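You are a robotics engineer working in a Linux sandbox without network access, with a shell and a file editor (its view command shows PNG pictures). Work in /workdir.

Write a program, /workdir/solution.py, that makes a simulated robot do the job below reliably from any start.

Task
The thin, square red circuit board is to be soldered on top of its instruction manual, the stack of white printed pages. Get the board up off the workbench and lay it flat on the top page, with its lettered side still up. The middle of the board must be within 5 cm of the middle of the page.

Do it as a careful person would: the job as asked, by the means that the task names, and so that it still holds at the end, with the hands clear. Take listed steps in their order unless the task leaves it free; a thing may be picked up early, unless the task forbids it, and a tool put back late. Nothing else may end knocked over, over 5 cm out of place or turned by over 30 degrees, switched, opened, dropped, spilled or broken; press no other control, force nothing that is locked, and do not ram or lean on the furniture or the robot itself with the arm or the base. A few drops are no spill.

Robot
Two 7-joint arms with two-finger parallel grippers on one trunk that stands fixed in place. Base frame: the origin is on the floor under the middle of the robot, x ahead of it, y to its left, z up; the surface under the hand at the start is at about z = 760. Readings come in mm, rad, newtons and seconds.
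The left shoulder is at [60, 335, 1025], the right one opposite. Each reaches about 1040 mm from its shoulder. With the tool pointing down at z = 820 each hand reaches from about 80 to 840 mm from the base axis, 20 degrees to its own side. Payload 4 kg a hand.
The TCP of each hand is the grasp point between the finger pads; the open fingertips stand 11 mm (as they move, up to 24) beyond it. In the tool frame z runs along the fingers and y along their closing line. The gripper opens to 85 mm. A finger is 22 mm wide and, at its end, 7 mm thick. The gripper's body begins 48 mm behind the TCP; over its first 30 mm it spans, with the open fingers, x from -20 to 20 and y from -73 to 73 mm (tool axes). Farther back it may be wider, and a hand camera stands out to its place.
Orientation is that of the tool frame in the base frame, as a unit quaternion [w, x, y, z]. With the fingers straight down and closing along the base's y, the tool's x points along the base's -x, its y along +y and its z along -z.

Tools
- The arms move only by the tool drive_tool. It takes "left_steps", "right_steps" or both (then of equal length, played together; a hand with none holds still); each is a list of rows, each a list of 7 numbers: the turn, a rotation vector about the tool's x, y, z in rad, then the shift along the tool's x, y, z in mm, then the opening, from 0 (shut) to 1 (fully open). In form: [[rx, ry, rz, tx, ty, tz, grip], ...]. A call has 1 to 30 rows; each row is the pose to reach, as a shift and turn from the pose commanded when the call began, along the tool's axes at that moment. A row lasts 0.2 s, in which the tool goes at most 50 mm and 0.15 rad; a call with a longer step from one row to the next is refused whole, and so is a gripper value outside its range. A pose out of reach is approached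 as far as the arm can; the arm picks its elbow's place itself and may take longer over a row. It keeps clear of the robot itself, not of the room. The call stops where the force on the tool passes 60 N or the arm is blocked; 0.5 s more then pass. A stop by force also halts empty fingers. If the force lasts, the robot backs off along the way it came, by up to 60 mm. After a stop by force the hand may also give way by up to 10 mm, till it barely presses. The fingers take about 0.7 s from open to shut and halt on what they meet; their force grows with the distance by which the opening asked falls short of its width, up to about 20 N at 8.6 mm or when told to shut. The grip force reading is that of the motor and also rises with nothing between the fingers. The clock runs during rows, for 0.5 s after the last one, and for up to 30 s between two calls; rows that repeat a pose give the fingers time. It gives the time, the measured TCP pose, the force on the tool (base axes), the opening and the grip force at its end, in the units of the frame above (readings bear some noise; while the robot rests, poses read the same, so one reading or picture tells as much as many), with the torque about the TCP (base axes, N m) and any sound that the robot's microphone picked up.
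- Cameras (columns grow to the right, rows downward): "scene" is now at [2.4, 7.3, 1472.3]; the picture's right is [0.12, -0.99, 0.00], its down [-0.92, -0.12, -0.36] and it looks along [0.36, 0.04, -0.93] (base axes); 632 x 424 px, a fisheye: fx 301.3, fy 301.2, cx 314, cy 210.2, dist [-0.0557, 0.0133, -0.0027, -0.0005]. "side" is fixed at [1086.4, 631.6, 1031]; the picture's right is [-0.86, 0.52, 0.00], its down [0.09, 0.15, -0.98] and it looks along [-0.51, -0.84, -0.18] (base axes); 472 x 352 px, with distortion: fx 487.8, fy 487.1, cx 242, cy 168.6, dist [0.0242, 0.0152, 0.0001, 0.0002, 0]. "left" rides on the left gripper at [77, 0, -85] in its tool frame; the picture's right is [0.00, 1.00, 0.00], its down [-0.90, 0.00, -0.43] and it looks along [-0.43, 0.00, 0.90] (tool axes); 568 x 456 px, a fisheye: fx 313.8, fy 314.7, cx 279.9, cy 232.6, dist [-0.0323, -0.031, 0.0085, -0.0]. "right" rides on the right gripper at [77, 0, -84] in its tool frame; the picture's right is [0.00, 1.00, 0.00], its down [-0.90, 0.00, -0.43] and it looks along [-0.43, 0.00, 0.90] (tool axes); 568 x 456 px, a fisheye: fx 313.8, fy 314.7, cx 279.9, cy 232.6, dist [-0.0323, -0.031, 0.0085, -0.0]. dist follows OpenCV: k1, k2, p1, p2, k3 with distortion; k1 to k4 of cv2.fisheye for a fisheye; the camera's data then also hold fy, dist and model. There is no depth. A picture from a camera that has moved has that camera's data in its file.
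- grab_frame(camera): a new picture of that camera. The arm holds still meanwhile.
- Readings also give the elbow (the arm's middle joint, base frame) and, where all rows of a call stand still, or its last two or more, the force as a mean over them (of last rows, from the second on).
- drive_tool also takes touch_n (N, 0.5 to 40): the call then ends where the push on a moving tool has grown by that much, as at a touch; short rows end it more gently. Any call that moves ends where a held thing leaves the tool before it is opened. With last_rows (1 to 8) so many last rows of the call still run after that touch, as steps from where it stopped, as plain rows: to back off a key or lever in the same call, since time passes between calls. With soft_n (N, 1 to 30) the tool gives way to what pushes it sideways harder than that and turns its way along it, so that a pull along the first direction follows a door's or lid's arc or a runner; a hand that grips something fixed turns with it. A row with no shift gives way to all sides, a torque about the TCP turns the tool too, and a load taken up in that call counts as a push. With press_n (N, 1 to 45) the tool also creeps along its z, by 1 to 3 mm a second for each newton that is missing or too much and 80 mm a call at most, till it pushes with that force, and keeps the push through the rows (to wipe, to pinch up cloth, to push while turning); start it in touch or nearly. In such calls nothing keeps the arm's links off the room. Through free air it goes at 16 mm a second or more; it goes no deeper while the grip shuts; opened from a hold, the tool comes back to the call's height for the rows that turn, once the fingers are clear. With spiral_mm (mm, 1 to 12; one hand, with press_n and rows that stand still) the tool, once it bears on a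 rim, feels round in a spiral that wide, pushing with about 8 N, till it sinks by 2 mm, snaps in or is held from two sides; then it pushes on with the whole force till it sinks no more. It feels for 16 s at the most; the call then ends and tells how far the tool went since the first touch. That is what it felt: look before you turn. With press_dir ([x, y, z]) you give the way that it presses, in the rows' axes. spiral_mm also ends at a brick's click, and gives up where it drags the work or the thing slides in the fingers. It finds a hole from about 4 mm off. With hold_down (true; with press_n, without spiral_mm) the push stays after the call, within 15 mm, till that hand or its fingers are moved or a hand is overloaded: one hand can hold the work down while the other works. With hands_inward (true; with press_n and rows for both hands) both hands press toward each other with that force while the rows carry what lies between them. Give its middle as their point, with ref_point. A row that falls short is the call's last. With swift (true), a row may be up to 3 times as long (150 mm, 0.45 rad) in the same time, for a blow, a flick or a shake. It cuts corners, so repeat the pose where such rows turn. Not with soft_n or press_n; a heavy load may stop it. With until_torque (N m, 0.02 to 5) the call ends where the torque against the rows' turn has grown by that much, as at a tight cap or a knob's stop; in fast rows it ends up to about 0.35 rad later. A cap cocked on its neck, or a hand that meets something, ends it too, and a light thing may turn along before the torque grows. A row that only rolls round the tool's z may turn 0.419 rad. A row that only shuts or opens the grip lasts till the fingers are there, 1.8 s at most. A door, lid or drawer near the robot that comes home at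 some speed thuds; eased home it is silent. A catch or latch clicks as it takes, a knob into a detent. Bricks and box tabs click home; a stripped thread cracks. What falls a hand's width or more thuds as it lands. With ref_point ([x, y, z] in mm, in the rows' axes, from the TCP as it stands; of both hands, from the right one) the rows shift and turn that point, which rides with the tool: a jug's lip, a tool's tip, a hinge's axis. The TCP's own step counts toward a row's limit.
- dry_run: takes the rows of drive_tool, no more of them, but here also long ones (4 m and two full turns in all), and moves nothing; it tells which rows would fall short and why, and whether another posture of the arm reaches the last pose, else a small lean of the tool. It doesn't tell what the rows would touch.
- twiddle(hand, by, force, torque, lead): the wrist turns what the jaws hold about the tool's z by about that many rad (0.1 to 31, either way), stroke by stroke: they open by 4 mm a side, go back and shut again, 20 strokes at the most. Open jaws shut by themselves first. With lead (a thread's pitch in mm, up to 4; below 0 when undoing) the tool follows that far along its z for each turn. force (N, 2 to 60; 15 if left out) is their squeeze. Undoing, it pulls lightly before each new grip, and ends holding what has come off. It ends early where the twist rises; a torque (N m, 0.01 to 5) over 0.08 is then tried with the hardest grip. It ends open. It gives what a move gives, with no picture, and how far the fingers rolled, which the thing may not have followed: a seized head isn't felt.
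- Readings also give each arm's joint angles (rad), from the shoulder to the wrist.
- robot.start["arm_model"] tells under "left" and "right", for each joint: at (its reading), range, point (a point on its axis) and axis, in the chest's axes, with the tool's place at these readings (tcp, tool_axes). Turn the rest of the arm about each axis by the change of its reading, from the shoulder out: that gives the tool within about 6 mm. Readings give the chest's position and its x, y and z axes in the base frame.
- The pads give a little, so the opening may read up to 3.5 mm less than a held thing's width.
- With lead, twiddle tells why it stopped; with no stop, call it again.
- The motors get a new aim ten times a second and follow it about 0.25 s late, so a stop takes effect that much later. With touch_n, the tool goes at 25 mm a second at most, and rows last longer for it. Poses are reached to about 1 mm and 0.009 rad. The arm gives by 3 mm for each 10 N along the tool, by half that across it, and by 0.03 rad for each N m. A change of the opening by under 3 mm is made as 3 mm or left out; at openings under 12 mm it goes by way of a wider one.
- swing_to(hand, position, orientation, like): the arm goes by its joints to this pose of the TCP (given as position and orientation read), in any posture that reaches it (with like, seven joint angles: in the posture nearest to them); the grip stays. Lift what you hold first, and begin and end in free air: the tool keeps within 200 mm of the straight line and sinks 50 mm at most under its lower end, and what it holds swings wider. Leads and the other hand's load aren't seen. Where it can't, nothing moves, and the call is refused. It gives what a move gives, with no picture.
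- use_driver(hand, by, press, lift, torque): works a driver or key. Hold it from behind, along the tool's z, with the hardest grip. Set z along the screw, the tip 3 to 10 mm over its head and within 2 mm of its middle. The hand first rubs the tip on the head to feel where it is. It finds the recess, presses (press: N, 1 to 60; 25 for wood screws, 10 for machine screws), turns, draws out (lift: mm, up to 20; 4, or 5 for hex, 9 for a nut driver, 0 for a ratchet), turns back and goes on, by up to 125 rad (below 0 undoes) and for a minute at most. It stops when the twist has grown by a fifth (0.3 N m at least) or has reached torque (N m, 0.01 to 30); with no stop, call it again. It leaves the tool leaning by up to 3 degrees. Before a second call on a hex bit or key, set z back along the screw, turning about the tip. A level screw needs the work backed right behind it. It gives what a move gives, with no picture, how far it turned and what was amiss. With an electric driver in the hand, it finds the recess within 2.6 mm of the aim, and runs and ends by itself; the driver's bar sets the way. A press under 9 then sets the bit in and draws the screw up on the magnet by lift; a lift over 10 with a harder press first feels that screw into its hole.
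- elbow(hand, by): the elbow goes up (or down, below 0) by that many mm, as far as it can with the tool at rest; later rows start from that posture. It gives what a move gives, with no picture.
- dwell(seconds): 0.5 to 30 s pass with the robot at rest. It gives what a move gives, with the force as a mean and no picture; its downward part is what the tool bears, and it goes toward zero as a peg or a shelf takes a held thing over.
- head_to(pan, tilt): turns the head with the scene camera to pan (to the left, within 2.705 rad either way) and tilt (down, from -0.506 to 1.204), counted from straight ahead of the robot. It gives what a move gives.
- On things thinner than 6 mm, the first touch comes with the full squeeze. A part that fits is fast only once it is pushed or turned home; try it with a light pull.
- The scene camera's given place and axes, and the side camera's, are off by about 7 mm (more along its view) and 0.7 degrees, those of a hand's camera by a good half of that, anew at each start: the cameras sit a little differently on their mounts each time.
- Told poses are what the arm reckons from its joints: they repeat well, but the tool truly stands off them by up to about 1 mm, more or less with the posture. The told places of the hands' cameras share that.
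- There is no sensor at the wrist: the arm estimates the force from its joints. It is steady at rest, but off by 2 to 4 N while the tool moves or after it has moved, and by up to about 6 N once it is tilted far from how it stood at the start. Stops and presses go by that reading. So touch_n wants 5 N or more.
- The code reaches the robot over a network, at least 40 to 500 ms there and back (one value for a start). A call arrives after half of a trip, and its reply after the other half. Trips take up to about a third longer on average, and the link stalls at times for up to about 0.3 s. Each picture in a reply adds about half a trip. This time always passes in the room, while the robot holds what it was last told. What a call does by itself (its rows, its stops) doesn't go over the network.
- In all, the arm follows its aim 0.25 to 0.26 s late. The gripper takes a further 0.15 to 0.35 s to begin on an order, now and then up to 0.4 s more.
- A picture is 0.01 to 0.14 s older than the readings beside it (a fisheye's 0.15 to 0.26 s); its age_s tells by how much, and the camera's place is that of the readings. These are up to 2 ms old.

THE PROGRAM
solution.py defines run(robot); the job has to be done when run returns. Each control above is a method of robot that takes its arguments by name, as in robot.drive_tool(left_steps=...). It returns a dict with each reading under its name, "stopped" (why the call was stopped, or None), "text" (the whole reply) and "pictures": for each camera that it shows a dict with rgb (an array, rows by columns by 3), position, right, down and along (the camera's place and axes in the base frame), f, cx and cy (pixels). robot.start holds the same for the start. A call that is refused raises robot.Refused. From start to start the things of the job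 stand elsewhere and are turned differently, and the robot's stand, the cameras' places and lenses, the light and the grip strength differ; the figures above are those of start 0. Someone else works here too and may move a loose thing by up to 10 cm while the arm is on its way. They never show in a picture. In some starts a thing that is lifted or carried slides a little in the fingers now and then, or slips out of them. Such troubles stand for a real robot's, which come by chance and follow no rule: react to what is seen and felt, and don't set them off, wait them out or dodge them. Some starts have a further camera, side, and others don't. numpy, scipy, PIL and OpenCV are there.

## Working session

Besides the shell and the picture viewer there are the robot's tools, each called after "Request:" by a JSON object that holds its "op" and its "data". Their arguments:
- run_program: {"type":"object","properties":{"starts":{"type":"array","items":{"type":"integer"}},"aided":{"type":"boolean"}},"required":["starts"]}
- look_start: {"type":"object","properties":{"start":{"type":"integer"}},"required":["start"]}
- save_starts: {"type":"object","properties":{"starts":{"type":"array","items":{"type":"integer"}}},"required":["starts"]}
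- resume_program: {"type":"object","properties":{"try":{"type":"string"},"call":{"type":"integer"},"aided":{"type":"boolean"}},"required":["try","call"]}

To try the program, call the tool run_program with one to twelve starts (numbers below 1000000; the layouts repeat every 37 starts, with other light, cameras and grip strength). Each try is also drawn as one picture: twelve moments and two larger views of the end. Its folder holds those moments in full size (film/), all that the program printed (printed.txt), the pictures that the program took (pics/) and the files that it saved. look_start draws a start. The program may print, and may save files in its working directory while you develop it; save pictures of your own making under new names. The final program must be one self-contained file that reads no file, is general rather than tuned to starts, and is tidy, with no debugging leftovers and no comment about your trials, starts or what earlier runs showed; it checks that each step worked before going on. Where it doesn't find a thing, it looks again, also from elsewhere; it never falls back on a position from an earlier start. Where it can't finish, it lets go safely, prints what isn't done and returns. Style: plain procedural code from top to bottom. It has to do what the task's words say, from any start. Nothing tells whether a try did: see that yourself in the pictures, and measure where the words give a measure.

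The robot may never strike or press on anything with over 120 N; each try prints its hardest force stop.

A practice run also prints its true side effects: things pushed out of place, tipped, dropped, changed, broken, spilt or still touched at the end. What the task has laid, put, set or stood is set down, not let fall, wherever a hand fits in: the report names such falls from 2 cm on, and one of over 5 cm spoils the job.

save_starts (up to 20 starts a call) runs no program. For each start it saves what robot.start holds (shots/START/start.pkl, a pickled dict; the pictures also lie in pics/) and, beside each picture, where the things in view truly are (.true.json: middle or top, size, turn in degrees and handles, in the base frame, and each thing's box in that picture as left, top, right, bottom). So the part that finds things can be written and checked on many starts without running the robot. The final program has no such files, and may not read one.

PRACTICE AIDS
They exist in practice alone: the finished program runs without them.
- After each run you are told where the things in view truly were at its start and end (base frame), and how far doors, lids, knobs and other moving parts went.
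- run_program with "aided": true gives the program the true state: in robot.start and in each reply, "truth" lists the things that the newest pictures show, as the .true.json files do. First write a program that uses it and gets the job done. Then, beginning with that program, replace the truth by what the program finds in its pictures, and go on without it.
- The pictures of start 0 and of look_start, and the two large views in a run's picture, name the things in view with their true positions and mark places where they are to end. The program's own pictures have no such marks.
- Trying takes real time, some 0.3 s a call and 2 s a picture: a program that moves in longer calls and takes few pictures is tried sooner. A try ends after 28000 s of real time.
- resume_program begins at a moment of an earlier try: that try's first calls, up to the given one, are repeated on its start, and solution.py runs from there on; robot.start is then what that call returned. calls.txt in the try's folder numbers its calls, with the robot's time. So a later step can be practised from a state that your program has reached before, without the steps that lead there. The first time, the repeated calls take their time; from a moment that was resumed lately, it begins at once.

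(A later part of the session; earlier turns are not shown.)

```bash
cd /workdir && cat main.py && cat dbg.py && cat mk.sh && ls runs
```

```text
"""Lay the thin red circuit board on the middle of its manual.

The board is wider than the jaws and too thin for a pinch by its edges. So one hand slides it part way over the
bench's front edge, takes it there by its faces and lays it down far edge first, while the other hand watches.
"""
import cv2
import numpy as np
from scipy.ndimage import map_coordinates
from scipy.optimize import minimize
from scipy.spatial.transform import Rotation

X, Y, UP = np.eye(3)
SIDE = {"left": 1, "right": -1}
OTHER = {"left": "right", "right": "left"}

# Lengths are in mm. Headings are those of the left hand; the right hand mirrors them.
BOARD, BOARD_THICKNESS = 100.0, 1.6
PAGE, STACK_HEIGHT = (280.0, 216.0), 5.0
BENCH_HEIGHT = 760.0
FULL_GAP, SLIDE_GAP, GRIP_GAP, RELEASE_GAP = 85.3, 50.0, 36.0, 26.0
GRIP_SPOT = 370.0       # so far to its own side an arm has room to hold its hand level at the edge
INSET = 12.0            # the board's middle stays so far inside the edge
LANE = 35.0             # and so far inside while it is slid along the edge
GRIP_DEPTH = 26.0       # of the board between the pads
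EDGE_CLEARANCE = 7.0    # between the lower finger and the bench
CARRY_HEIGHT = 20.0     # of the board's far edge over the bench
HOVER_HEIGHT = 160.0
GRIP_HEADING, CARRY_HEADING = np.radians(-55), np.radians(-70)
SLIDE_HEADING = np.radians(35)
CARRY_PITCH = np.radians(25)
UPRIGHT_POSTURE = [-0.5, 0.45, -0.7, 1.5, 0.3, 1.25, 2.1]
LEVEL_POSTURE = [-1.6, 1.12, -0.2, 2.07, -0.7, 1.42, -1.65]
AIM = 35.0              # the board counts as on the page's middle within this distance

now = {}                # the newest readings


class Setback(Exception):
    """A step did not work."""


# Geometry

def heading(angle):
    return np.array([np.cos(angle), np.sin(angle), 0.0])


def bearing(vector):
    return np.arctan2(vector[1], vector[0])


def turned(angle):
    return Rotation.from_rotvec(angle * UP).as_matrix()


def square_turn(angle):
    """The smallest turn that does the same to a square."""
    return (angle + np.pi / 4) % (np.pi / 2) - np.pi / 4


def apart(a, b):
    return np.linalg.norm((a - b)[:2])


def upright(yaw, lean=0.0):
    """Tool axes with the fingers down, leaning toward the heading yaw, and the camera behind them."""
    z = np.sin(lean) * heading(yaw) - np.cos(lean) * UP
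    y = heading(yaw + np.pi / 2)
    return np.column_stack([np.cross(y, z), y, z])


def sideways(hand, yaw, pitch=0.0):
    """Tool axes with one finger over the other, pitched down toward the heading yaw, and the camera inboard."""
    z = np.cos(pitch) * heading(yaw) - np.sin(pitch) * UP
    y = -SIDE[hand] * (np.sin(pitch) * heading(yaw) + np.cos(pitch) * UP)
    return np.column_stack([np.cross(y, z), y, z])


def fingertip(gap):
    """How far the fingertips stand beyond the TCP; their links swing forward as they shut."""
    return np.sqrt(57.5 ** 2 - (gap / 2 - 5.65) ** 2) - 33


# Seeing

def project(picture, points):
    """Pixel column and row of base-frame points in a fisheye picture, and whether they are in view."""
    rays = points - picture["position"]
    x, y, z = rays @ picture["right"], rays @ picture["down"], rays @ picture["along"]
    radius = np.hypot(x, y) + 1e-9
    angle = np.arctan2(radius, z)
    bent = angle * (1 + sum(k * angle ** (2 * i + 2) for i, k in enumerate(picture["dist"])))
    col = picture["cx"] + picture["f"] * bent * x / radius
    row = picture["cy"] + picture["fy"] * bent * y / radius
    rows, cols = picture["rgb"].shape[:2]
    return col, row, (angle < 1.0) & (col > 0) & (col < cols - 1) & (row > 0) & (row < rows - 1)


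def plane_view(picture, middle, half, step, axes=(X, Y)):
    """The picture redrawn on a square patch of a plane (rows along its first axis); black where out of view."""
    ticks = np.arange(-half, half + step / 2, step)
    points = middle + ticks[:, None, None] * axes[0] + ticks[None, :, None] * axes[1]
    col, row, seen = project(picture, points)
    rgb = cv2.GaussianBlur(picture["rgb"].astype(np.float32), (0, 0), 0.6)
    return cv2.remap(rgb, col.astype(np.float32), row.astype(np.float32), cv2.INTER_LINEAR) * seen[..., None]


def redness(view):
    return (view[..., 0] - view[..., 1:].max(axis=2)) / (view[..., 0] + 8)


def find_board(picture, middle, half, axes=(X, Y)):
    """Middle of the red square on a plane and its turn from the plane's first axis, or None."""
    step = 3.0
    red = np.clip((redness(plane_view(picture, middle, half, step, axes)) - 0.4) / 0.3, 0, 1)
    a, b = np.mgrid[-28:29, -28:29] * step
    fill, place, turn = 0.0, None, None
    for angle in np.radians(np.arange(0, 90, 7.5)):
        ring = np.maximum(abs(a * np.cos(angle) + b * np.sin(angle)), abs(b * np.cos(angle) - a * np.sin(angle)))
        inside, outside = ring < BOARD / 2, (ring >= BOARD / 2) & (ring < BOARD / 2 + 10)
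        kernel = ((inside - 0.5 * outside) / inside.sum()).astype(np.float32)
        fit = cv2.filter2D(red, -1, kernel, borderType=cv2.BORDER_CONSTANT)
        if fit.max() > fill:
            fill, place, turn = fit.max(), np.array(np.unravel_index(fit.argmax(), fit.shape)) * step - half, angle
    DBG['fill'] = fill  #DBG
    if fill < 0.35:
        return None

    middle = middle + place @ np.array(axes)
    view = plane_view(picture, middle, 100, 1.0, axes)
    red = np.clip(view[..., 0] - view[..., 1], 0, None) * np.clip(redness(view) / 0.3, 0, 1)
    red = np.clip(red / np.median(red[redness(view) > 0.5]) / 0.8, 0, 1)
    along = np.linspace(-0.45, 0.45, 24)[:, None, None]

    def misfit(square, image, reach):
        row, col, degrees, size = square
        normals = np.array([heading(np.radians(degrees + 90 * k))[:2] for k in range(4)])
        border = np.array([row, col]) + size * (normals / 2 + along * np.roll(normals, 1, axis=0))
        inner, outer = (map_coordinates(image, (border + way * reach * normals).T, order=1) for way in (-1, 1))
        return (outer - inner).mean() + ((size - BOARD) / 40) ** 2

    square = np.array([100, 100, np.degrees(turn), BOARD])
    for blur in (4.0, 2.0):
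        options = {"initial_simplex": np.vstack([square, square + blur * np.eye(4)]), "xatol": 0.05}
        square = minimize(misfit, square, (cv2.GaussianBlur(red, (0, 0), blur), blur), "Nelder-Mead", options=options).x
    DBG['size'] = square[3]  #DBG
    return middle + (square[:2] - 100) @ np.array(axes), np.radians(square[2])


def find_edge(picture, near, half):
    """The bench's front edge near a point on the bench: a point of it and its normal onto the bench, or None."""
    step = half / 200
    view = plane_view(picture, near, half, step)
    light = cv2.GaussianBlur(view[..., 1], (0, 0), 1.0)
    plain = ((view.max(axis=2) > 28) & (redness(view) < 0.25)).astype(np.uint8)
    plain = cv2.erode(plain, np.ones((7, 7))) > 0
    behind = light[200:260][plain[200:260]]
    if len(behind) < 1000:
        return None
    bench = np.percentile(behind, 60)
    inner, outer = np.roll(light, -2, axis=0), np.roll(light, 2, axis=0)
    drop = np.clip(np.log((inner + 5) / (outer + 5)), 0, 0.6) * plain
    drop *= (np.roll(light, -4, axis=0) > 0.65 * bench) & (np.roll(light, 4, axis=0) < 0.88 * bench)
    angles = np.radians(np.arange(-15, 15.1, 0.25))
    rows, cols = np.mgrid[:215, :401]
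    lines = np.array([map_coordinates(drop, [rows - np.tan(a) * (cols - 200), cols], order=1).mean(axis=1) for a in angles])
    strength = lines.max(axis=0)
    DBG['edge'] = strength.max()  #DBG
    if strength.max() < 0.08:
        return None
    lines[:, :max(np.flatnonzero(strength > 0.55 * strength.max())[-1] - 8, 0)] = 0
    best, row = np.unravel_index(lines.argmax(), lines.shape)
    peak = np.arange(max(row - 3, 0), min(row + 4, lines.shape[1]))
    return near + (np.average(peak, weights=lines[best, peak] ** 2) - 200) * step * X, heading(angles[best])


def without_arms(picture):
    """The picture with the arms blacked out, since they are as white as paper."""
    rgb = picture["rgb"].copy()
    for hand in SIDE:
        position, axes = pose(hand)
        wrist = position - 310 * axes[:, 2]
        for ball in np.vstack([np.linspace(position - 120 * axes[:, 2], wrist, 8), np.linspace(wrist, now[hand + "_elbow"], 12)]):
            col, row, seen = project(picture, ball)
            if seen:
                radius = picture["f"] * 60 / np.linalg.norm(ball - picture["position"])
                cv2.circle(rgb, (int(col), int(row)), int(radius), (0, 0, 0), -1)
    return {**picture, "rgb": rgb}


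def find_page(picture, middle, half):
    """Middle of the page, a rectangle of its size that is lighter and bluer than the bench round it, or None."""
    step = 4.0
    view = plane_view(without_arms(picture), middle, half, step)
    logs, light = np.log(view + 5), view.min(axis=2)
    if (light > 20).sum() < 2000:
        return None
    paper = logs.mean(axis=2) + 2 * (logs[..., 2] - logs[..., 1])
    pale = ((light > 0.55 * np.median(light[light > 20])) & (abs(logs[..., 0] - logs[..., 1]) < 0.3)).astype(np.float32)
    count = len(view)
    length, width = (round(size / step / 2) for size in PAGE)
    border_seen, place = 0.0, None
    for degrees in np.arange(0, 180, 1.5):
        turn = cv2.getRotationMatrix2D(((count - 1) / 2,) * 2, degrees, 1)
        tone, known = (cv2.warpAffine(image, turn, (count, count)) for image in (paper, pale))
        fit = 0
        for axis, depth, window in ((0, length, (2 * width + 1, 1)), (1, width, (1, 2 * length + 1))):
            rise = np.clip((np.roll(tone, -2, axis) - np.roll(tone, 2, axis)) / 0.2, -1, 1)
            rise *= (np.roll(known, -2, axis) > 0.9) & (np.roll(known, 2, axis) > 0.9)
            rise = cv2.boxFilter(rise, -1, window, normalize=False, borderType=cv2.BORDER_CONSTANT)
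            fit = fit + np.roll(rise, depth, axis) - np.roll(rise, -depth, axis)
        fit = cv2.GaussianBlur(fit, (0, 0), 1.0) / (4 * (length + width))
        if fit.max() > border_seen:
            row, col = np.unravel_index(fit.argmax(), fit.shape)
            col, row = cv2.invertAffineTransform(turn) @ [col, row, 1]
            border_seen, place = fit.max(), middle + (row * step - half) * X + (col * step - half) * Y
    DBG['page'] = border_seen  #DBG
    return place if border_seen > 0.5 else None


def look(robot, camera):
    return robot.grab_frame(camera=camera)["pictures"][camera]


# Moving

def pose(hand):
    w, x, y, z = now[hand + "_orientation"]
    return np.array(now[hand + "_position"], float), Rotation.from_quat([x, y, z, w]).as_matrix()


def drive(robot, hand, waypoints, gap, step=35.0, **options):
    """Goes straight from pose to pose, at most step mm a row. Returns why it was stopped, or None."""
    path = [pose(hand)]
    for position, axes in waypoints:
        start, start_axes = path[-1]
        turn = Rotation.from_matrix(start_axes.T @ axes).as_rotvec()
        count = int(max(np.linalg.norm(position - start) / step, np.linalg.norm(turn) / min(step / 100, 0.12))) + 1
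        path += [(start + (position - start) * part, start_axes @ Rotation.from_rotvec(turn * part).as_matrix())
                 for part in np.arange(1, count + 1) / count]
    for first in range(1, len(path), 30):
        start, start_axes = pose(hand)
        if np.linalg.norm(start - path[first - 1][0]) > 12:
            raise Setback(f"the {hand} hand fell behind on its way")
        rows = [[*Rotation.from_matrix(start_axes.T @ axes).as_rotvec().tolist(),
                 *(start_axes.T @ (position - start)).tolist(), gap / FULL_GAP]
                for position, axes in path[first:first + 30]]
        now.update(robot.drive_tool(**{hand + "_steps": rows}, **options))
        if now["stopped"]:
            return now["stopped"]
    return None


def check_pose(hand, position, axes):
    reached, reached_axes = pose(hand)
    if np.linalg.norm(reached - position) > 10 or Rotation.from_matrix(reached_axes.T @ axes).magnitude() > 0.08:
        raise Setback(f"the {hand} hand did not get to {np.round(position)}")


def move(robot, hand, waypoints, gap, step=35.0, **options):
    """Like drive, where the hand has to arrive."""
    stopped = drive(robot, hand, waypoints, gap, step, **options)
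    if stopped:
        raise Setback(stopped)
    check_pose(hand, *waypoints[-1])


def swing(robot, hand, position, axes, posture):
    x, y, z, w = Rotation.from_matrix(axes).as_quat().tolist()
    now.update(robot.swing_to(hand=hand, position=position.tolist(), orientation=[w, x, y, z], like=posture))
    check_pose(hand, position, axes)


def set_gap(robot, hand, gap):
    now.update(robot.drive_tool(**{hand + "_steps": [[0, 0, 0, 0, 0, 0, gap / FULL_GAP]]}))


def rise(robot, hand, height, gap):
    """Straight up to this height, gently at first. The robot may stop once, where the fingers leave a thing."""
    position, axes = pose(hand)
    if position[2] < height - 15:
        drive(robot, hand, [(position + 15 * UP, axes)], gap, step=4)
        move(robot, hand, [(np.array([*position[:2], height]), axes)], gap)


def park(robot, hand):
    side = SIDE[hand]
    position, axes = np.array([480, side * 340, BENCH_HEIGHT + 250]), upright(side * SLIDE_HEADING)
    if np.linalg.norm(pose(hand)[0] - position) > 10:
        rise(robot, hand, BENCH_HEIGHT + HOVER_HEIGHT, min(max(now[hand + "_finger_gap"], RELEASE_GAP), FULL_GAP))
        swing(robot, hand, position, axes, UPRIGHT_POSTURE)


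def holds_board(hand):
    return 0.6 < now[hand + "_finger_gap"] < 5 and now[hand + "_grip_force"] > 3


# The steps of the job

def search(robot, find, name):
    """Looks over the bench with the head, then with the parked hands, then with the head turned."""
    views = [("scene", 0.0), ("left", None), ("right", None), ("scene", 0.5), ("scene", -0.5)]
    for camera, pan in views * 2:
        if pan is not None and abs(now["head pan, tilt"][0] - pan) + abs(now["head pan, tilt"][1] - 0.95) > 0.02:
            now.update(robot.head_to(pan=pan, tilt=0.95))
        found = find(look(robot, camera), np.array([650, 0, BENCH_HEIGHT]), 600)
        if found is not None:
            return found
    raise Setback(f"the {name} is not to be seen")


def watch(robot, hand, place):
    """Brings a hand's camera to where it looks down on a place, high enough for the other hand to work there."""
    yaw = bearing(place - SIDE[hand] * 500 * Y)
    position = np.array([*(place - 135 * heading(yaw))[:2], BENCH_HEIGHT + 280])
    move(robot, hand, [(position, upright(yaw, np.radians(20)))], FULL_GAP)


def see_page(robot, watcher, page):
    """Where the page is now, from the watching hand or else from the head; None if neither sees it."""
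    for camera in (watcher, "scene"):
        seen = find_page(look(robot, camera), page, 340)
        CHECK(robot, 'page', camera, seen)  #DBG
        if seen is not None:
            return seen
    return None


def see_board_and_edge(robot, hand, middle):
    """The board's middle and turn, and how far inside the edge it lies along the edge's normal."""
    picture = look(robot, hand)
    board = find_board(picture, middle, 201)
    CHECK(robot, 'board', hand, board)  #DBG
    if board is None:
        raise Setback("the board is not under the hand")
    middle, turn = board
    for half in (160, 320):
        edge = find_edge(picture, middle - BOARD_THICKNESS * UP, half)
        if edge is not None:
            break
    else:
        edge = find_edge(look(robot, "scene"), middle - BOARD_THICKNESS * UP, 500)
    CHECK(robot, 'edge', hand, edge)  #DBG
    if edge is None:
        raise Setback("the bench's edge is not to be seen")
    point, normal = edge
    return middle, turn, (middle - point) @ normal, normal


def slide(robot, hand, middle, route, turn):
    """Sets two fingertips on the board and slides it along the route of its middle, turning it on the way.

    Returns where the board should be afterwards, at the height at which the fingers felt it.
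    """
    axes = upright(SIDE[hand] * SLIDE_HEADING - turn)
    offset = turned(-turn) @ (12 * X) + fingertip(SLIDE_GAP) * UP
    move(robot, hand, [(middle + offset + 60 * UP, axes), (middle + offset + 12 * UP, axes)], SLIDE_GAP)
    if not drive(robot, hand, [(middle + offset - 15 * UP, axes)], SLIDE_GAP, step=2, touch_n=6):
        raise Setback("the fingers felt nothing")
    board = find_board(look(robot, hand), middle, 201)
    CHECK(robot, 'board', hand, board)  #DBG
    if board is None or apart(board[0], middle) > 10:
        return middle if board is None else board[0]

    position, axes = pose(hand)
    drive(robot, hand, [(position, axes)] * 5, SLIDE_GAP, press_n=10)
    offset = pose(hand)[0] - middle
    lengths = np.cumsum([apart(a, b) for a, b in zip([middle, *route], route)]) + 1e-6
    turns = [turned(turn * length / lengths[-1]) for length in lengths]
    for place, spin in zip(route, turns):
        if drive(robot, hand, [(place + spin @ offset, spin @ axes)], SLIDE_GAP, step=min(12, 2 + lengths[-1] / 15), press_n=10):
            break
    return np.array([*route[-1][:2], position[2] - fingertip(SLIDE_GAP)])


def bring_to_edge(robot, hand, middle):
    """Slides the board until it juts over the edge, a side facing the way the hand will come.

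    Returns its middle, that way, how far inside the edge the middle lies, and the edge's normal.
    """
    side = SIDE[hand]
    axes = upright(side * SLIDE_HEADING)
    for _ in range(8):
        move(robot, hand, [(middle + 12 * X + HOVER_HEIGHT * UP, axes)], SLIDE_GAP)
        seen, turn, inset, normal = see_board_and_edge(robot, hand, middle)
        middle, aimed_at = seen, middle
        if apart(middle, aimed_at) > 40:
            continue
        wanted = bearing(normal) + side * GRIP_HEADING
        turn = square_turn(wanted - turn)
        along = np.cross(UP, normal) * (side * GRIP_SPOT - middle[1])
        if np.linalg.norm(along) > 40 or abs(turn) > np.radians(7):
            # A turn needs some travel as well, or the fingertips would skid on the board.
            lane = middle + (LANE - inset) * normal
            route = [lane - 40 * side * Y] if np.linalg.norm(along) < 40 else [lane] if inset > 70 else []
            middle = slide(robot, hand, middle, route + [lane + along], turn)
        elif not INSET - 3 < inset < INSET + 5:
            middle = slide(robot, hand, middle, [middle + (INSET - inset) * normal], turn)
        else:
            # A second look, a quarter turn on, cancels the error of the camera's mount.
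            spin = turned(side * np.pi / 2)
            move(robot, hand, [(pose(hand)[0], spin @ axes)], SLIDE_GAP)
            second = find_board(look(robot, hand), middle, 201)
            CHECK(robot, 'board', hand, second)  #DBG
            if second is not None and apart(second[0], middle) < 25:
                error = np.linalg.solve(spin[:2, :2] - np.eye(2), (second[0] - middle)[:2])
                CHECK(robot, 'board', 'cal', (middle - [*error, 0], wanted - turn))  #DBG
                return middle - [*error, 0], wanted - turn, inset, normal
        rise(robot, hand, BENCH_HEIGHT + HOVER_HEIGHT, SLIDE_GAP)
    raise Setback("the board did not come to lie over the edge")


def grip(robot, hand, middle, yaw, inset, normal):
    """Takes the jutting part of the board by its faces."""
    axes = sideways(hand, yaw)
    across, forward = axes[:, 0], axes[:, 2]
    # The fingers keep off the bench by gripping nearer to the corner that juts out.
    tip = middle - (BOARD / 2 - GRIP_DEPTH) * forward
    aside = (inset + (tip - middle) @ normal + EDGE_CLEARANCE) / -(across @ normal) + 11
    position = tip + np.clip(aside, 0, 30) * across - fingertip(0) * forward
    ready = position - (GRIP_DEPTH + 16) * forward

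    before = find_board(look(robot, "scene"), middle, 201)
    set_gap(robot, hand, GRIP_GAP)
    swing(robot, hand, ready + 140 * UP, axes, LEVEL_POSTURE)
    after = find_board(look(robot, "scene"), middle, 201)
    CHECK(robot, 'board', 'scene', before)  #DBG
    CHECK(robot, 'board', 'scene', after)  #DBG
    if after is None or apart(after[0], middle if before is None else before[0]) > (35 if before is None else 8):
        raise Setback("the board is no longer where it was")
    move(robot, hand, [(ready + 30 * UP, axes)], GRIP_GAP)
    move(robot, hand, [(ready, axes)], GRIP_GAP, step=8)
    if drive(robot, hand, [(position, axes)], GRIP_GAP, step=5, touch_n=7):
        position = position - min((position - pose(hand)[0]) @ normal + 3, 12) * normal
        drive(robot, hand, [(position, axes)], GRIP_GAP, step=5, touch_n=7)
    if np.linalg.norm(pose(hand)[0] - position) < 10:
        set_gap(robot, hand, 0)
    if not holds_board(hand):
        set_gap(robot, hand, GRIP_GAP)
        drive(robot, hand, [(ready, axes)], GRIP_GAP, step=8)
        raise Setback("the fingers did not get hold of the board")
    return axes.T @ (middle - position) * [1, 0, 1]


def held_pose(hand, held, place, lowest, yaw, pitch):
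    """The tool pose that puts the held board's middle over a place and its lowest corner at a height."""
    middle, turn = held
    axes = sideways(hand, yaw, pitch)
    drop = np.sin(pitch) * BOARD / 2 * (abs(np.cos(turn)) + abs(np.sin(turn))) + BOARD_THICKNESS / 2
    return np.array([*place[:2], lowest + drop]) - axes @ middle, axes


def carry(robot, hand, waypoints, step):
    stopped = drive(robot, hand, waypoints, 0, step)
    if stopped or not holds_board(hand):
        raise Setback(stopped or "the board has left the fingers")
    check_pose(hand, *waypoints[-1])


def see_held(robot, hand, held):
    """How the board sits in the fingers now: its middle in the tool's axes and its turn about their closing line."""
    position, axes = pose(hand)
    board = find_board(look(robot, OTHER[hand]), position + axes @ held[0], 90, (axes[:, 2], axes[:, 0]))
    CHECK(robot, 'held', OTHER[hand], board)  #DBG
    return held if board is None else (axes.T @ (board[0] - position), square_turn(board[1]))


def let_go(robot, hand, surface):
    """With the board's far edge on the surface, lowers its near edge on the lower finger and draws that out."""
    position, axes = pose(hand)
    yaw = bearing(axes[:, 2])
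    tip = np.array([*(position + fingertip(0) * axes[:, 2])[:2], surface])
    for gap in (13, 19, RELEASE_GAP):
        set_gap(robot, hand, gap)
    extra = 0.0
    for back, height, degrees in ((13, 9.5, 33), (25, 8.5, 42), (60, 8.5, 45)):
        axes = sideways(hand, yaw, np.radians(degrees))
        lower_tip = fingertip(RELEASE_GAP) * axes[:, 2] + SIDE[hand] * RELEASE_GAP / 2 * axes[:, 1]
        position = tip - back * heading(yaw) + height * UP - lower_tip
        while drive(robot, hand, [(position + extra * UP, axes)], RELEASE_GAP, step=3, touch_n=7) and extra < 12:
            extra += 3
    rise(robot, hand, BENCH_HEIGHT + HOVER_HEIGHT, RELEASE_GAP)


def take_to_page(robot, hand, held, bench, page):
    """Lifts the gripped board, carries it low over the bench and lays it on the page."""
    side, watcher = SIDE[hand], OTHER[hand]
    position, axes = pose(hand)
    start, yaw = position + axes @ held[0], bearing(axes[:, 2])
    # The gripper's body only clears the bench with the hand pitched down.
    lift = [held_pose(hand, held, start + 20 * part * X, bench + 14 + (CARRY_HEIGHT - 14) * part, yaw, part * CARRY_PITCH)
            for part in np.linspace(0, 1, 6)]
    carry(robot, hand, lift, step=7)
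    CHECK(robot, 'lifted', 'scene', None)  #DBG
    # The way leads along the free front of the bench, and then straight back onto the page.
    before_page = np.array([max(page[0] - 225, start[0] + 140), page[1] + side * 100])
    carry(robot, hand, [held_pose(hand, held, place, bench + CARRY_HEIGHT, side * CARRY_HEADING, CARRY_PITCH)
                        for place in (start + 60 * X - 30 * side * Y, before_page)], step=20)

    top = bench + STACK_HEIGHT
    for _ in range(5):
        held = see_held(robot, hand, held)
        seen = see_page(robot, watcher, page)
        page = page if seen is None else seen
        target = held_pose(hand, held, page, bench + CARRY_HEIGHT, side * GRIP_HEADING, CARRY_PITCH)
        if apart(target[0], pose(hand)[0]) < 12:
            break
        carry(robot, hand, [target], step=20)
    drive(robot, hand, [held_pose(hand, held, page, top + 2, side * GRIP_HEADING, CARRY_PITCH)], 0, step=3, touch_n=7)
    CHECK(robot, 'down', 'scene', None)  #DBG
    let_go(robot, hand, top)


def run(robot):
    now.update(robot.start)
    for attempt in range(5):
        try:
            for hand in SIDE:
                park(robot, hand)
            middle = search(robot, find_board, "board")[0] + BOARD_THICKNESS * UP
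            page = search(robot, find_page, "manual") + STACK_HEIGHT * UP
            hand = "left" if middle[1] > 0 else "right"
            middle, yaw, inset, normal = bring_to_edge(robot, hand, middle)
            watch(robot, OTHER[hand], page)
            held = grip(robot, hand, middle, yaw, inset, normal), 0.0
            take_to_page(robot, hand, held, middle[2] - BOARD_THICKNESS, page)
            park(robot, hand)
            page = see_page(robot, OTHER[hand], page)
            board = find_board(look(robot, OTHER[hand]), page, 300)
            CHECK(robot, 'board', OTHER[hand], board)  #DBG
            print("off by", apart(page, board[0]))
            return
        except (Setback, robot.Refused) as trouble:
            print("Setback:", trouble)
            CHECK(robot, 'setback', 'scene', None)  #DBG
            return


DBG = {}
np.set_printoptions(precision=1, suppress=True, linewidth=220)
TRUE = {}
def CHECK(robot, what, cam, val):
    if what in ('lifted', 'down', 'setback'):
        look(robot, 'scene')
    b, p = TRUE.get('heater board'), TRUE.get('stack of printed pages')
    info = {k: round(float(v), 2) for k, v in DBG.items()}
    DBG.clear()
    if what in ('board', 'held') and val is not None and b:
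        print('   #', what, cam, 'err', val[0] - b['centre'], round(np.degrees(square_turn(val[1] - (np.radians(b['yaw']) if what == 'board' else 0))), 1), 'true', b['centre'], b['yaw'], info)
    elif what == 'page' and val is not None and p:
        print('   #', what, cam, 'err', val - p['centre'], 'true', p['centre'], p['yaw'], info)
    else:
        print('   #', what, cam, val, info, b and (b['centre'], b['yaw'], b['tilt'], b['foot_top_z']))
class Spy:
    def __init__(self, robot):
        self.robot, self.n = robot, 0
    def __getattr__(self, name):
        f = getattr(self.robot, name)
        if name in ('start', 'Refused'):
            return f
        def g(**kw):
            r = f(**kw)
            self.n += 1
            for t in r.get('truth', []):
                if name == 'grab_frame':
                    TRUE[t['name']] = t
            h = kw.get('hand') or ('left' if 'left_steps' in kw else 'right' if 'right_steps' in kw else None)
            if h and name != 'dry_run':
                o = {k: v for k, v in kw.items() if k.endswith('_n')}
                print(self.n, name[:5], h[0], len(kw.get(h + '_steps', [])), o, 't', r['clock'], r[h + '_position'], 'F', r[h + '_force'], 'g', r[h + '_finger_gap'], r[h + '_grip_force'], 'q', [round(q, 1) for q in r[h + '_joint angles']], 'ez', int(r[h + '_elbow'][2]), (r['stopped'] or '')[:95], [l for l in r['text'].split('\n') if 'sound' in l or 'short' in l or 'thud' in l] or '')
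            return r
        return g
_run = run
def run(robot):
    _run(Spy(robot))
#!/bin/bash
cd /workdir
if [ "$1" = clean ]; then grep -v '#DBG' main.py > solution.py; else cat main.py dbg.py > solution.py; fi
python3 -c "import ast;ast.parse(open('solution.py').read())"
003_start0
004_start0
005_start0
006_start0
007_start4
```

```bash
cd /workdir && cat lib.py kin.py reach.py && ls runs/007_start4 && cat runs/007_start4/printed.txt
```

```text
import pickle,json,glob,numpy as np,cv2
from PIL import Image
def project(pic,P):
    d=np.asarray(P,float)-pic['position']
    x=d@pic['right'];y=d@pic['down'];z=d@pic['along']
    k=pic.get('dist',np.zeros(5))
    if pic.get('model')=='fisheye':
        r=np.hypot(x,y)+1e-9;t=np.arctan2(r,z)
        td=t*(1+k[0]*t**2+k[1]*t**4+k[2]*t**6+k[3]*t**8)
        u,v=x/r*td,y/r*td; ok=t<1.1
    else:
        ok=z>1; z=np.where(ok,z,1);a=x/z;b=y/z;r2=a*a+b*b
        g=1+k[0]*r2+k[1]*r2**2+k[4]*r2**3
        u=a*g+2*k[2]*a*b+k[3]*(r2+2*a*a);v=b*g+k[2]*(r2+2*b*b)+2*k[3]*a*b
    return u*pic['f']+pic['cx'],v*pic.get('fy',pic['f'])+pic['cy'],ok
def top(pic,z=760,x0=250,x1=1050,y0=-450,y1=450,s=2):
    X,Y=np.meshgrid(np.arange(x1,x0,-s),np.arange(y1,y0,-s),indexing='ij')
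    u,v,ok=project(pic,np.stack([X,Y,np.full(X.shape,z)],-1))
    u[~ok]=-9
    return cv2.remap(pic['rgb'],u.astype('f4'),v.astype('f4'),cv2.INTER_LINEAR)
def load(s): return pickle.load(open(f'shots/{s}/start.pkl','rb'))
def truth(s):
    th={}
    for f in glob.glob(f'shots/{s}/pics/*.true.json'):
        for t in json.load(open(f))['things']: th.setdefault(t['name'],t)
    return th
def loadpic(f):
    p=json.load(open(f.replace('.png','.json')))
    p={k:(np.array(v) if isinstance(v,list) else v) for k,v in p.items()}
    p['rgb']=np.array(Image.open(f).convert('RGB'));return p
def montage(ims,n,f):
    h=max(i.shape[0] for i in ims);w=max(i.shape[1] for i in ims)
    M=np.zeros((h*((len(ims)+n-1)//n),w*n,3),'u1')
    for k,i in enumerate(ims):
        if i.ndim==2:i=np.dstack([i]*3)
        M[h*(k//n):h*(k//n)+i.shape[0],w*(k%n):w*(k%n)+i.shape[1]]=i
    Image.fromarray(M).save(f)
import numpy as np
from scipy.spatial.transform import Rotation as Rot
from scipy.optimize import least_squares
from lib import load
st=load(0)
def fk(h,q,full=False):
    m=st['arm_model'][h]
    R=np.eye(3);t=np.zeros(3);pts=[]
    for p,a,q0,qi in zip(m['point'],m['axis'],m['at'],q):
        p=np.array(p);a=np.array(a);a=a/np.linalg.norm(a)
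        pts.append(R@p+t+[0,0,1025])
        Ri=Rot.from_rotvec(a*(qi-q0)).as_matrix()
        t=t+R@(p-Ri@p);R=R@Ri
    P=R@np.array(m['tcp'])+t+[0,0,1025];A=R@np.array(m['tool_axes']).T
    return (P,A,np.array(pts)) if full else (P,A)
def ik(h,P,A,q0,w=1e-3):
    rg=np.array(st['arm_model'][h]['range'])
    def f(q):
        p,a=fk(h,q)
        return np.r_[(p-P)/100,Rot.from_matrix(a@A.T).as_rotvec()*3,w*(q-q0)]
    r=least_squares(f,np.clip(q0,rg[:,0]+.01,rg[:,1]-.01),bounds=(rg[:,0],rg[:,1]))
    return r.x,np.abs(r.fun[:6]).max()
def side(psi,pitch,up):
    z=np.array([np.cos(psi)*np.cos(pitch),np.sin(psi)*np.cos(pitch),-np.sin(pitch)])
    y=up*np.array([np.cos(psi)*np.sin(pitch),np.sin(psi)*np.sin(pitch),np.cos(pitch)])
    return np.c_[np.cross(y,z),y,z]
import numpy as np
def segd(a,b,c,d):
    t=np.linspace(0,1,15)[:,None]
    P=a+(b-a)*t;Q=c+(d-c)*t
    return np.linalg.norm(P[:,None]-Q[None],axis=2).min()
S=np.array([60,335,1025.])
def best(P,psi,edge,pitch=0):
    z=np.array([np.cos(psi)*np.cos(pitch),np.sin(psi)*np.cos(pitch),-np.sin(pitch)]);W=P-310*z
    d=np.linalg.norm(W-S);u=(W-S)/d
    if d>730 or d<243:return -99,None
    a=(420.8**2-314.4**2+d*d)/(2*d);r=np.sqrt(max(420.8**2-a*a,0))
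    e1=np.array([0,0,1.])-u[2]*u;e1/=np.linalg.norm(e1);e2=np.cross(u,e1)
    j4=np.degrees(np.pi-np.arccos((420.8**2+314.4**2-d*d)/2/420.8/314.4))
    out=[]
    B0,B1=np.array([60,330,741.]),np.array([60,330,1000.])
    P0,P1=np.array([0,0,500.]),np.array([0,0,1400.])
    for ph in np.radians(np.arange(-120,121,10)):
        E=S+a*u+r*(np.cos(ph)*e1+np.sin(ph)*e2)
        f=(W-E)/314.4
        j6=np.degrees(np.arccos(f@z));j2=np.degrees(np.arccos((E-S)[2]/420.8))
        cl=min(segd(E,W,B0,B1)-90,segd(W,P,B0,B1)-90,segd(S,E,P0,P1)-85,segd(E,W,P0,P1)-80,segd(W,P,P0,P1)-80, E[2]-760-55 if E[0]>edge-60 else 999)
        out.append((min(117-j6,126-j2,145-j4,cl/3),np.degrees(ph),E.round(),round(j2),round(j4),round(j6),round(cl)))
    b=max(out,key=lambda o:o[0]);return b[0],b
if __name__=='__main__':
  for edge in (328,428):
    print('edge',edge); ps=range(-70,71,10)
    print('y/psi',*[f'{p:4d}' for p in ps])
    for y in range(-400,601,50):
        row=[]
        for p in ps:
            psi=np.radians(p);P=np.array([edge-30,y,761.]);z=np.array([np.cos(psi),np.sin(psi),0])
            row.append(min(best(P,psi,edge)[0],best(P-50*z,psi,edge)[0]))
        print(f'{y:5d}',*[f'{m:4.0f}' if m>0 else '   .' for m in row])
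calls.txt
film
film.png
pics
printed.txt
solution.py
1 swing l 0 {} t 3.2 [479.8, 339.9, 1010.2] F [-0.2, 1.5, 1.9] g 85.1 0.0 q [-0.6, 0.4, -0.8, 1.6, 0.3, 1.3, 2.3] ez 1414  
2 swing r 0 {} t 17.8 [480.5, -340.2, 1009.7] F [-0.1, -1.5, 0.4] g 85.1 0.0 q [-0.6, 0.4, -0.7, 1.6, 0.3, 1.3, 2.3] ez 1414  
6 drive r 4 {} t 21.7 [437.7, -239.6, 922.0] F [0.1, -1.1, -0.8] g 50.4 0.2 q [-0.3, 0.4, -0.7, 1.9, 0.4, 1.0, 1.9] ez 1408  
   # board right err [-0.9 -7.3  0.6] -0.2 true [426.0, -242.0, 761.0] -177.0 {'fill': 0.78, 'size': 98.9, 'page': 0.92}
   # edge right (array([ 330.4, -249.3,  760. ]), array([ 1., -0.,  0.])) {'edge': 0.41} ([426.0, -242.0, 761.0], -177.0, 0, [760.0, 762.0])
8 drive r 8 {} t 24.6 [434.3, -241.9, 795.2] F [0.0, 0.1, 0.1] g 50.4 0.0 q [-0.3, 0.7, -0.7, 2.0, 0.7, 0.7, 2.3] ez 1348  
9 drive r 14 {'touch_n': 6} t 27.2 [435.0, -241.8, 781.9] F [0.2, -0.6, 0.6] g 50.4 0.4 q [-0.2, 0.7, -0.7, 2.0, 0.8, 0.6, 2.2] ez 1341 stopped in row 9 (right hand): the force on the tool changed by as much as was asked; the comma 
   # board right err [ 2.2 -5.8  0.6] 0.0 true [426.0, -242.0, 761.0] -177.0 {'fill': 0.63, 'size': 98.57}
11 drive r 5 {'press_n': 10} t 29.2 [435.1, -241.8, 781.6] F [-1.4, -1.1, 9.7] g 50.8 1.7 q [-0.2, 0.7, -0.7, 2.0, 0.8, 0.6, 2.2] ez 1341  
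12 drive r 5 {'press_n': 10} t 31.4 [378.8, -243.6, 782.5] F [1.8, -2.2, 10.9] g 47.3 3.7 q [-0.2, 0.6, -0.6, 2.2, 0.8, 0.5, 2.0] ez 1367  
13 drive r 11 {'press_n': 10} t 34.3 [375.0, -368.9, 782.3] F [-0.1, 0.8, 10.2] g 46.9 1.8 q [-0.5, 0.6, -0.5, 2.3, 0.7, 0.4, 2.0] ez 1375  
14 drive r 4 {} t 35.4 [373.9, -369.6, 789.4] F [-1.3, -0.4, -1.1] g 49.9 0.7 q [-0.5, 0.6, -0.5, 2.3, 0.7, 0.5, 2.0] ez 1379 stopped in row 3 (right hand): the held thing left the tool; the commanded pose is now the meas 
15 drive r 4 {} t 36.9 [374.5, -368.8, 920.3] F [1.0, -0.7, -0.2] g 49.9 0.1 q [-0.8, 0.3, -0.9, 2.1, 0.3, 0.9, 2.3] ez 1428  
16 drive r 1 {} t 37.8 [376.6, -370.0, 919.6] F [0.9, -0.2, -0.1] g 49.9 0.1 q [-0.8, 0.3, -0.9, 2.1, 0.3, 0.9, 2.3] ez 1426  
   # board right err [-0.7 -7.8 -0.2] -0.3 true [369.0, -360.0, 761.0] 145.0 {'fill': 0.77, 'size': 99.51}
   # edge right (array([ 329.2, -367.8,  759.2]), array([ 1., -0.,  0.])) {'edge': 0.32} ([369.0, -360.0, 761.0], 145.0, 0, [760.0, 762.0])
18 drive r 5 {} t 40.3 [379.7, -367.7, 794.2] F [-0.5, -0.6, -0.4] g 49.9 0.0 q [-0.5, 0.6, -0.6, 2.2, 0.7, 0.5, 2.0] ez 1378  
19 drive r 14 {'touch_n': 6} t 42.6 [380.9, -367.9, 781.8] F [0.5, -0.8, 0.1] g 49.9 0.2 q [-0.5, 0.6, -0.5, 2.2, 0.7, 0.5, 2.0] ez 1370 stopped in row 8 (right hand): the force on the tool changed by as much as was asked; the comma 
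   # board right err [-0.8 -7.  -0.2] -0.3 true [369.0, -360.0, 761.0] 145.0 {'fill': 0.64, 'size': 99.49}
21 drive r 5 {'press_n': 10} t 44.7 [381.2, -368.0, 781.5] F [0.1, -1.5, 10.5] g 50.4 1.7 q [-0.5, 0.6, -0.5, 2.2, 0.7, 0.5, 1.9] ez 1372  
22 drive r 8 {'press_n': 10} t 47.0 [356.0, -367.1, 781.7] F [2.3, 0.4, 9.1] g 50.8 2.3 q [-0.5, 0.6, -0.5, 2.3, 0.7, 0.4, 1.9] ez 1379  
23 drive r 4 {} t 48.5 [353.7, -367.5, 793.4] F [-0.4, -0.7, -0.8] g 49.9 0.1 q [-0.5, 0.6, -0.6, 2.3, 0.7, 0.4, 2.0] ez 1384  
24 drive r 4 {} t 50.0 [355.9, -367.0, 919.6] F [-0.3, -1.4, -0.1] g 49.9 0.1 q [-0.9, 0.3, -0.9, 2.1, 0.3, 0.9, 2.4] ez 1431  
25 drive r 1 {} t 50.9 [353.6, -367.9, 920.4] F [-0.6, 0.3, -0.6] g 49.9 0.0 q [-0.9, 0.3, -0.9, 2.1, 0.3, 0.9, 2.3] ez 1432  
   # board right err [-1.5 -7.2 -0.3] -0.4 true [344.0, -359.0, 761.0] 145.0 {'fill': 0.77, 'size': 99.65}
   # edge right (array([ 327.4, -366.2,  759.1]), array([ 1., -0.,  0.])) {'edge': 0.26} ([344.0, -359.0, 761.0], 145.0, 0, [760.0, 762.0])
27 drive r 14 {} t 55.0 [353.6, -367.6, 920.7] F [-1.0, -1.1, -0.6] g 49.9 0.1 q [-0.6, 0.2, -0.6, 2.1, 0.1, 0.8, 0.9] ez 1437  
   # board right err [-7.9  0.4 -0.3] -0.1 true [344.0, -359.0, 761.0] 145.0 {'fill': 0.72, 'size': 99.93}
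   # board cal err [-0.9 -0.2 -0.3] -0.4 true [344.0, -359.0, 761.0] 145.0 {}
29 drive l 11 {} t 58.9 [641.4, 22.9, 1040.3] F [0.5, -0.7, 1.5] g 85.1 0.2 q [0.0, 0.8, -0.9, 1.1, 0.7, 1.2, 2.9] ez 1330  
31 drive r 1 {} t 60.5 [353.6, -367.6, 920.7] F [-0.7, -1.2, 0.0] g 36.1 0.0 q [-0.6, 0.2, -0.6, 2.1, 0.1, 0.8, 0.9] ez 1437  
32 swing r 0 {} t 68.7 [273.6, -420.0, 900.6] F [0.8, 0.4, 0.8] g 36.1 0.1 q [-1.6, 1.1, -0.1, 2.1, -0.7, 1.4, -1.6] ez 1209  
   # board scene err [-1.5  2.6 -0.3] 1.2 true [344.0, -359.0, 761.0] 145.0 {'fill': 0.69, 'size': 97.01}
   # board scene err [-1.7  2.6 -0.3] 1.4 true [344.0, -359.0, 761.0] 145.0 {}
34 drive r 4 {} t 70.5 [273.0, -419.8, 790.2] F [1.2, -0.3, 0.8] g 36.1 0.2 q [-1.6, 1.4, -0.1, 2.0, -0.7, 1.3, -1.5] ez 1094  
35 drive r 4 {} t 72.0 [273.2, -420.7, 761.0] F [1.6, -0.6, 0.6] g 36.1 0.0 q [-1.6, 1.5, -0.1, 1.9, -0.7, 1.3, -1.5] ez 1065  
36 drive r 9 {'touch_n': 7} t 74.5 [294.4, -391.2, 760.9] F [1.0, -0.5, -0.1] g 36.1 0.0 q [-1.5, 1.5, -0.1, 2.0, -0.7, 1.2, -1.5] ez 1052  ["right hand out of reach, approached as far as the arm can: row 9 (row 9: the arm would meet the robot's body; short by 6.0 mm and 0.0 rad)"]
37 drive r 1 {} t 76.0 [294.4, -391.3, 760.8] F [1.0, -0.5, -0.4] g 1.5 31.7 q [-1.5, 1.5, -0.1, 2.0, -0.7, 1.2, -1.5] ez 1053  
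38 drive r 12 {} t 79.1 [317.5, -387.1, 821.7] F [0.5, 0.4, 0.1] g 1.5 32.5 q [-1.4, 1.0, -0.2, 2.3, -0.9, 0.9, -1.6] ez 1259  
   # lifted scene None {} ([363.0, -358.0, 799.0], 145.0, 25, [778.0, 821.0])
40 drive r 14 {} t 82.9 [488.6, -193.2, 820.6] F [0.1, 0.1, 0.1] g 1.5 31.4 q [-0.8, 1.1, -0.6, 2.1, -1.4, 0.6, -1.7] ez 1225  
   # held left err [-2.4  2.  -2.5] 0.0 true [525.0, -153.0, 799.0] 161.0 {'fill': 0.68, 'size': 99.32}
   # page left err [0.  4.9 3. ] true [745.0, -60.0, 762.0] -178.0 {'page': 0.92}
43 drive r 12 {} t 86.6 [701.8, -87.4, 825.2] F [0.2, -2.0, 1.0] g 1.5 32.2 q [-0.4, 1.2, -0.7, 1.7, -1.9, 0.4, -1.6] ez 1191  
   # held left err [-0.7  2.6 -4.1] 0.7 true [748.0, -58.0, 805.0] 145.0 {'fill': 0.69, 'size': 99.27}
   # page left err [-4.   4.7  3. ] true [745.0, -60.0, 762.0] -178.0 {'page': 0.78}
46 drive r 5 {'touch_n': 7} t 88.9 [695.3, -86.8, 813.1] F [0.7, -0.9, 0.1] g 1.5 32.1 q [-0.4, 1.2, -0.7, 1.7, -2.0, 0.5, -1.6] ez 1185  
   # down scene None {} ([741.0, -57.0, 792.0], 146.0, 25, [770.0, 814.0])
48 drive r 1 {} t 90.8 [695.6, -87.1, 813.6] F [0.8, -1.1, 0.4] g 12.8 0.4 q [-0.4, 1.2, -0.7, 1.7, -2.0, 0.5, -1.6] ez 1185  
49 drive r 1 {} t 91.8 [695.6, -87.1, 813.5] F [0.8, -1.1, 0.3] g 18.7 0.4 q [-0.4, 1.2, -0.7, 1.7, -2.0, 0.5, -1.6] ez 1185  
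50 drive r 1 {} t 93.1 [695.6, -87.1, 813.4] F [0.7, -1.2, 0.2] g 26.0 0.3 q [-0.4, 1.2, -0.7, 1.7, -2.0, 0.5, -1.6] ez 1185  
51 drive r 6 {'touch_n': 7} t 95.0 [692.7, -90.9, 797.5] F [2.2, -0.2, -0.1] g 26.0 0.2 q [-0.4, 1.1, -0.7, 1.7, -1.9, 0.3, -1.7] ez 1200  
52 drive r 6 {'touch_n': 7} t 96.9 [688.4, -96.9, 798.4] F [0.7, -1.0, 0.4] g 26.0 0.0 q [-0.3, 1.0, -0.6, 1.7, -1.3, 0.2, -2.4] ez 1240  
53 drive r 12 {'touch_n': 7} t 100.0 [669.4, -124.1, 798.0] F [0.5, 0.3, -0.2] g 26.0 0.1 q [-0.3, 1.0, -0.5, 1.7, -1.3, 0.2, -2.4] ez 1262  
54 drive r 4 {} t 101.5 [669.1, -123.9, 813.9] F [1.2, -0.1, 0.0] g 26.0 0.1 q [-0.2, 0.9, -0.5, 1.7, -1.3, 0.3, -2.5] ez 1278  
55 drive r 4 {} t 103.0 [669.1, -124.4, 919.8] F [0.4, -0.3, -1.0] g 26.0 0.0 q [-0.1, 0.7, -0.2, 1.7, -1.1, 0.5, -2.9] ez 1353  
56 swing r 0 {} t 118.8 [480.5, -340.4, 1009.9] F [0.3, -1.0, -0.8] g 26.0 0.0 q [-0.6, 0.4, -0.8, 1.6, 0.3, 1.3, 2.3] ez 1412  
   # page left err [0.1 5.  3. ] true [745.0, -60.0, 762.0] -178.0 {'page': 0.93}
   # board left err [-1.2  2.1 -1. ] 0.1 true [739.0, -60.0, 766.0] 146.0 {'fill': 0.7, 'size': 98.42}
off by 7.860562241142659
```

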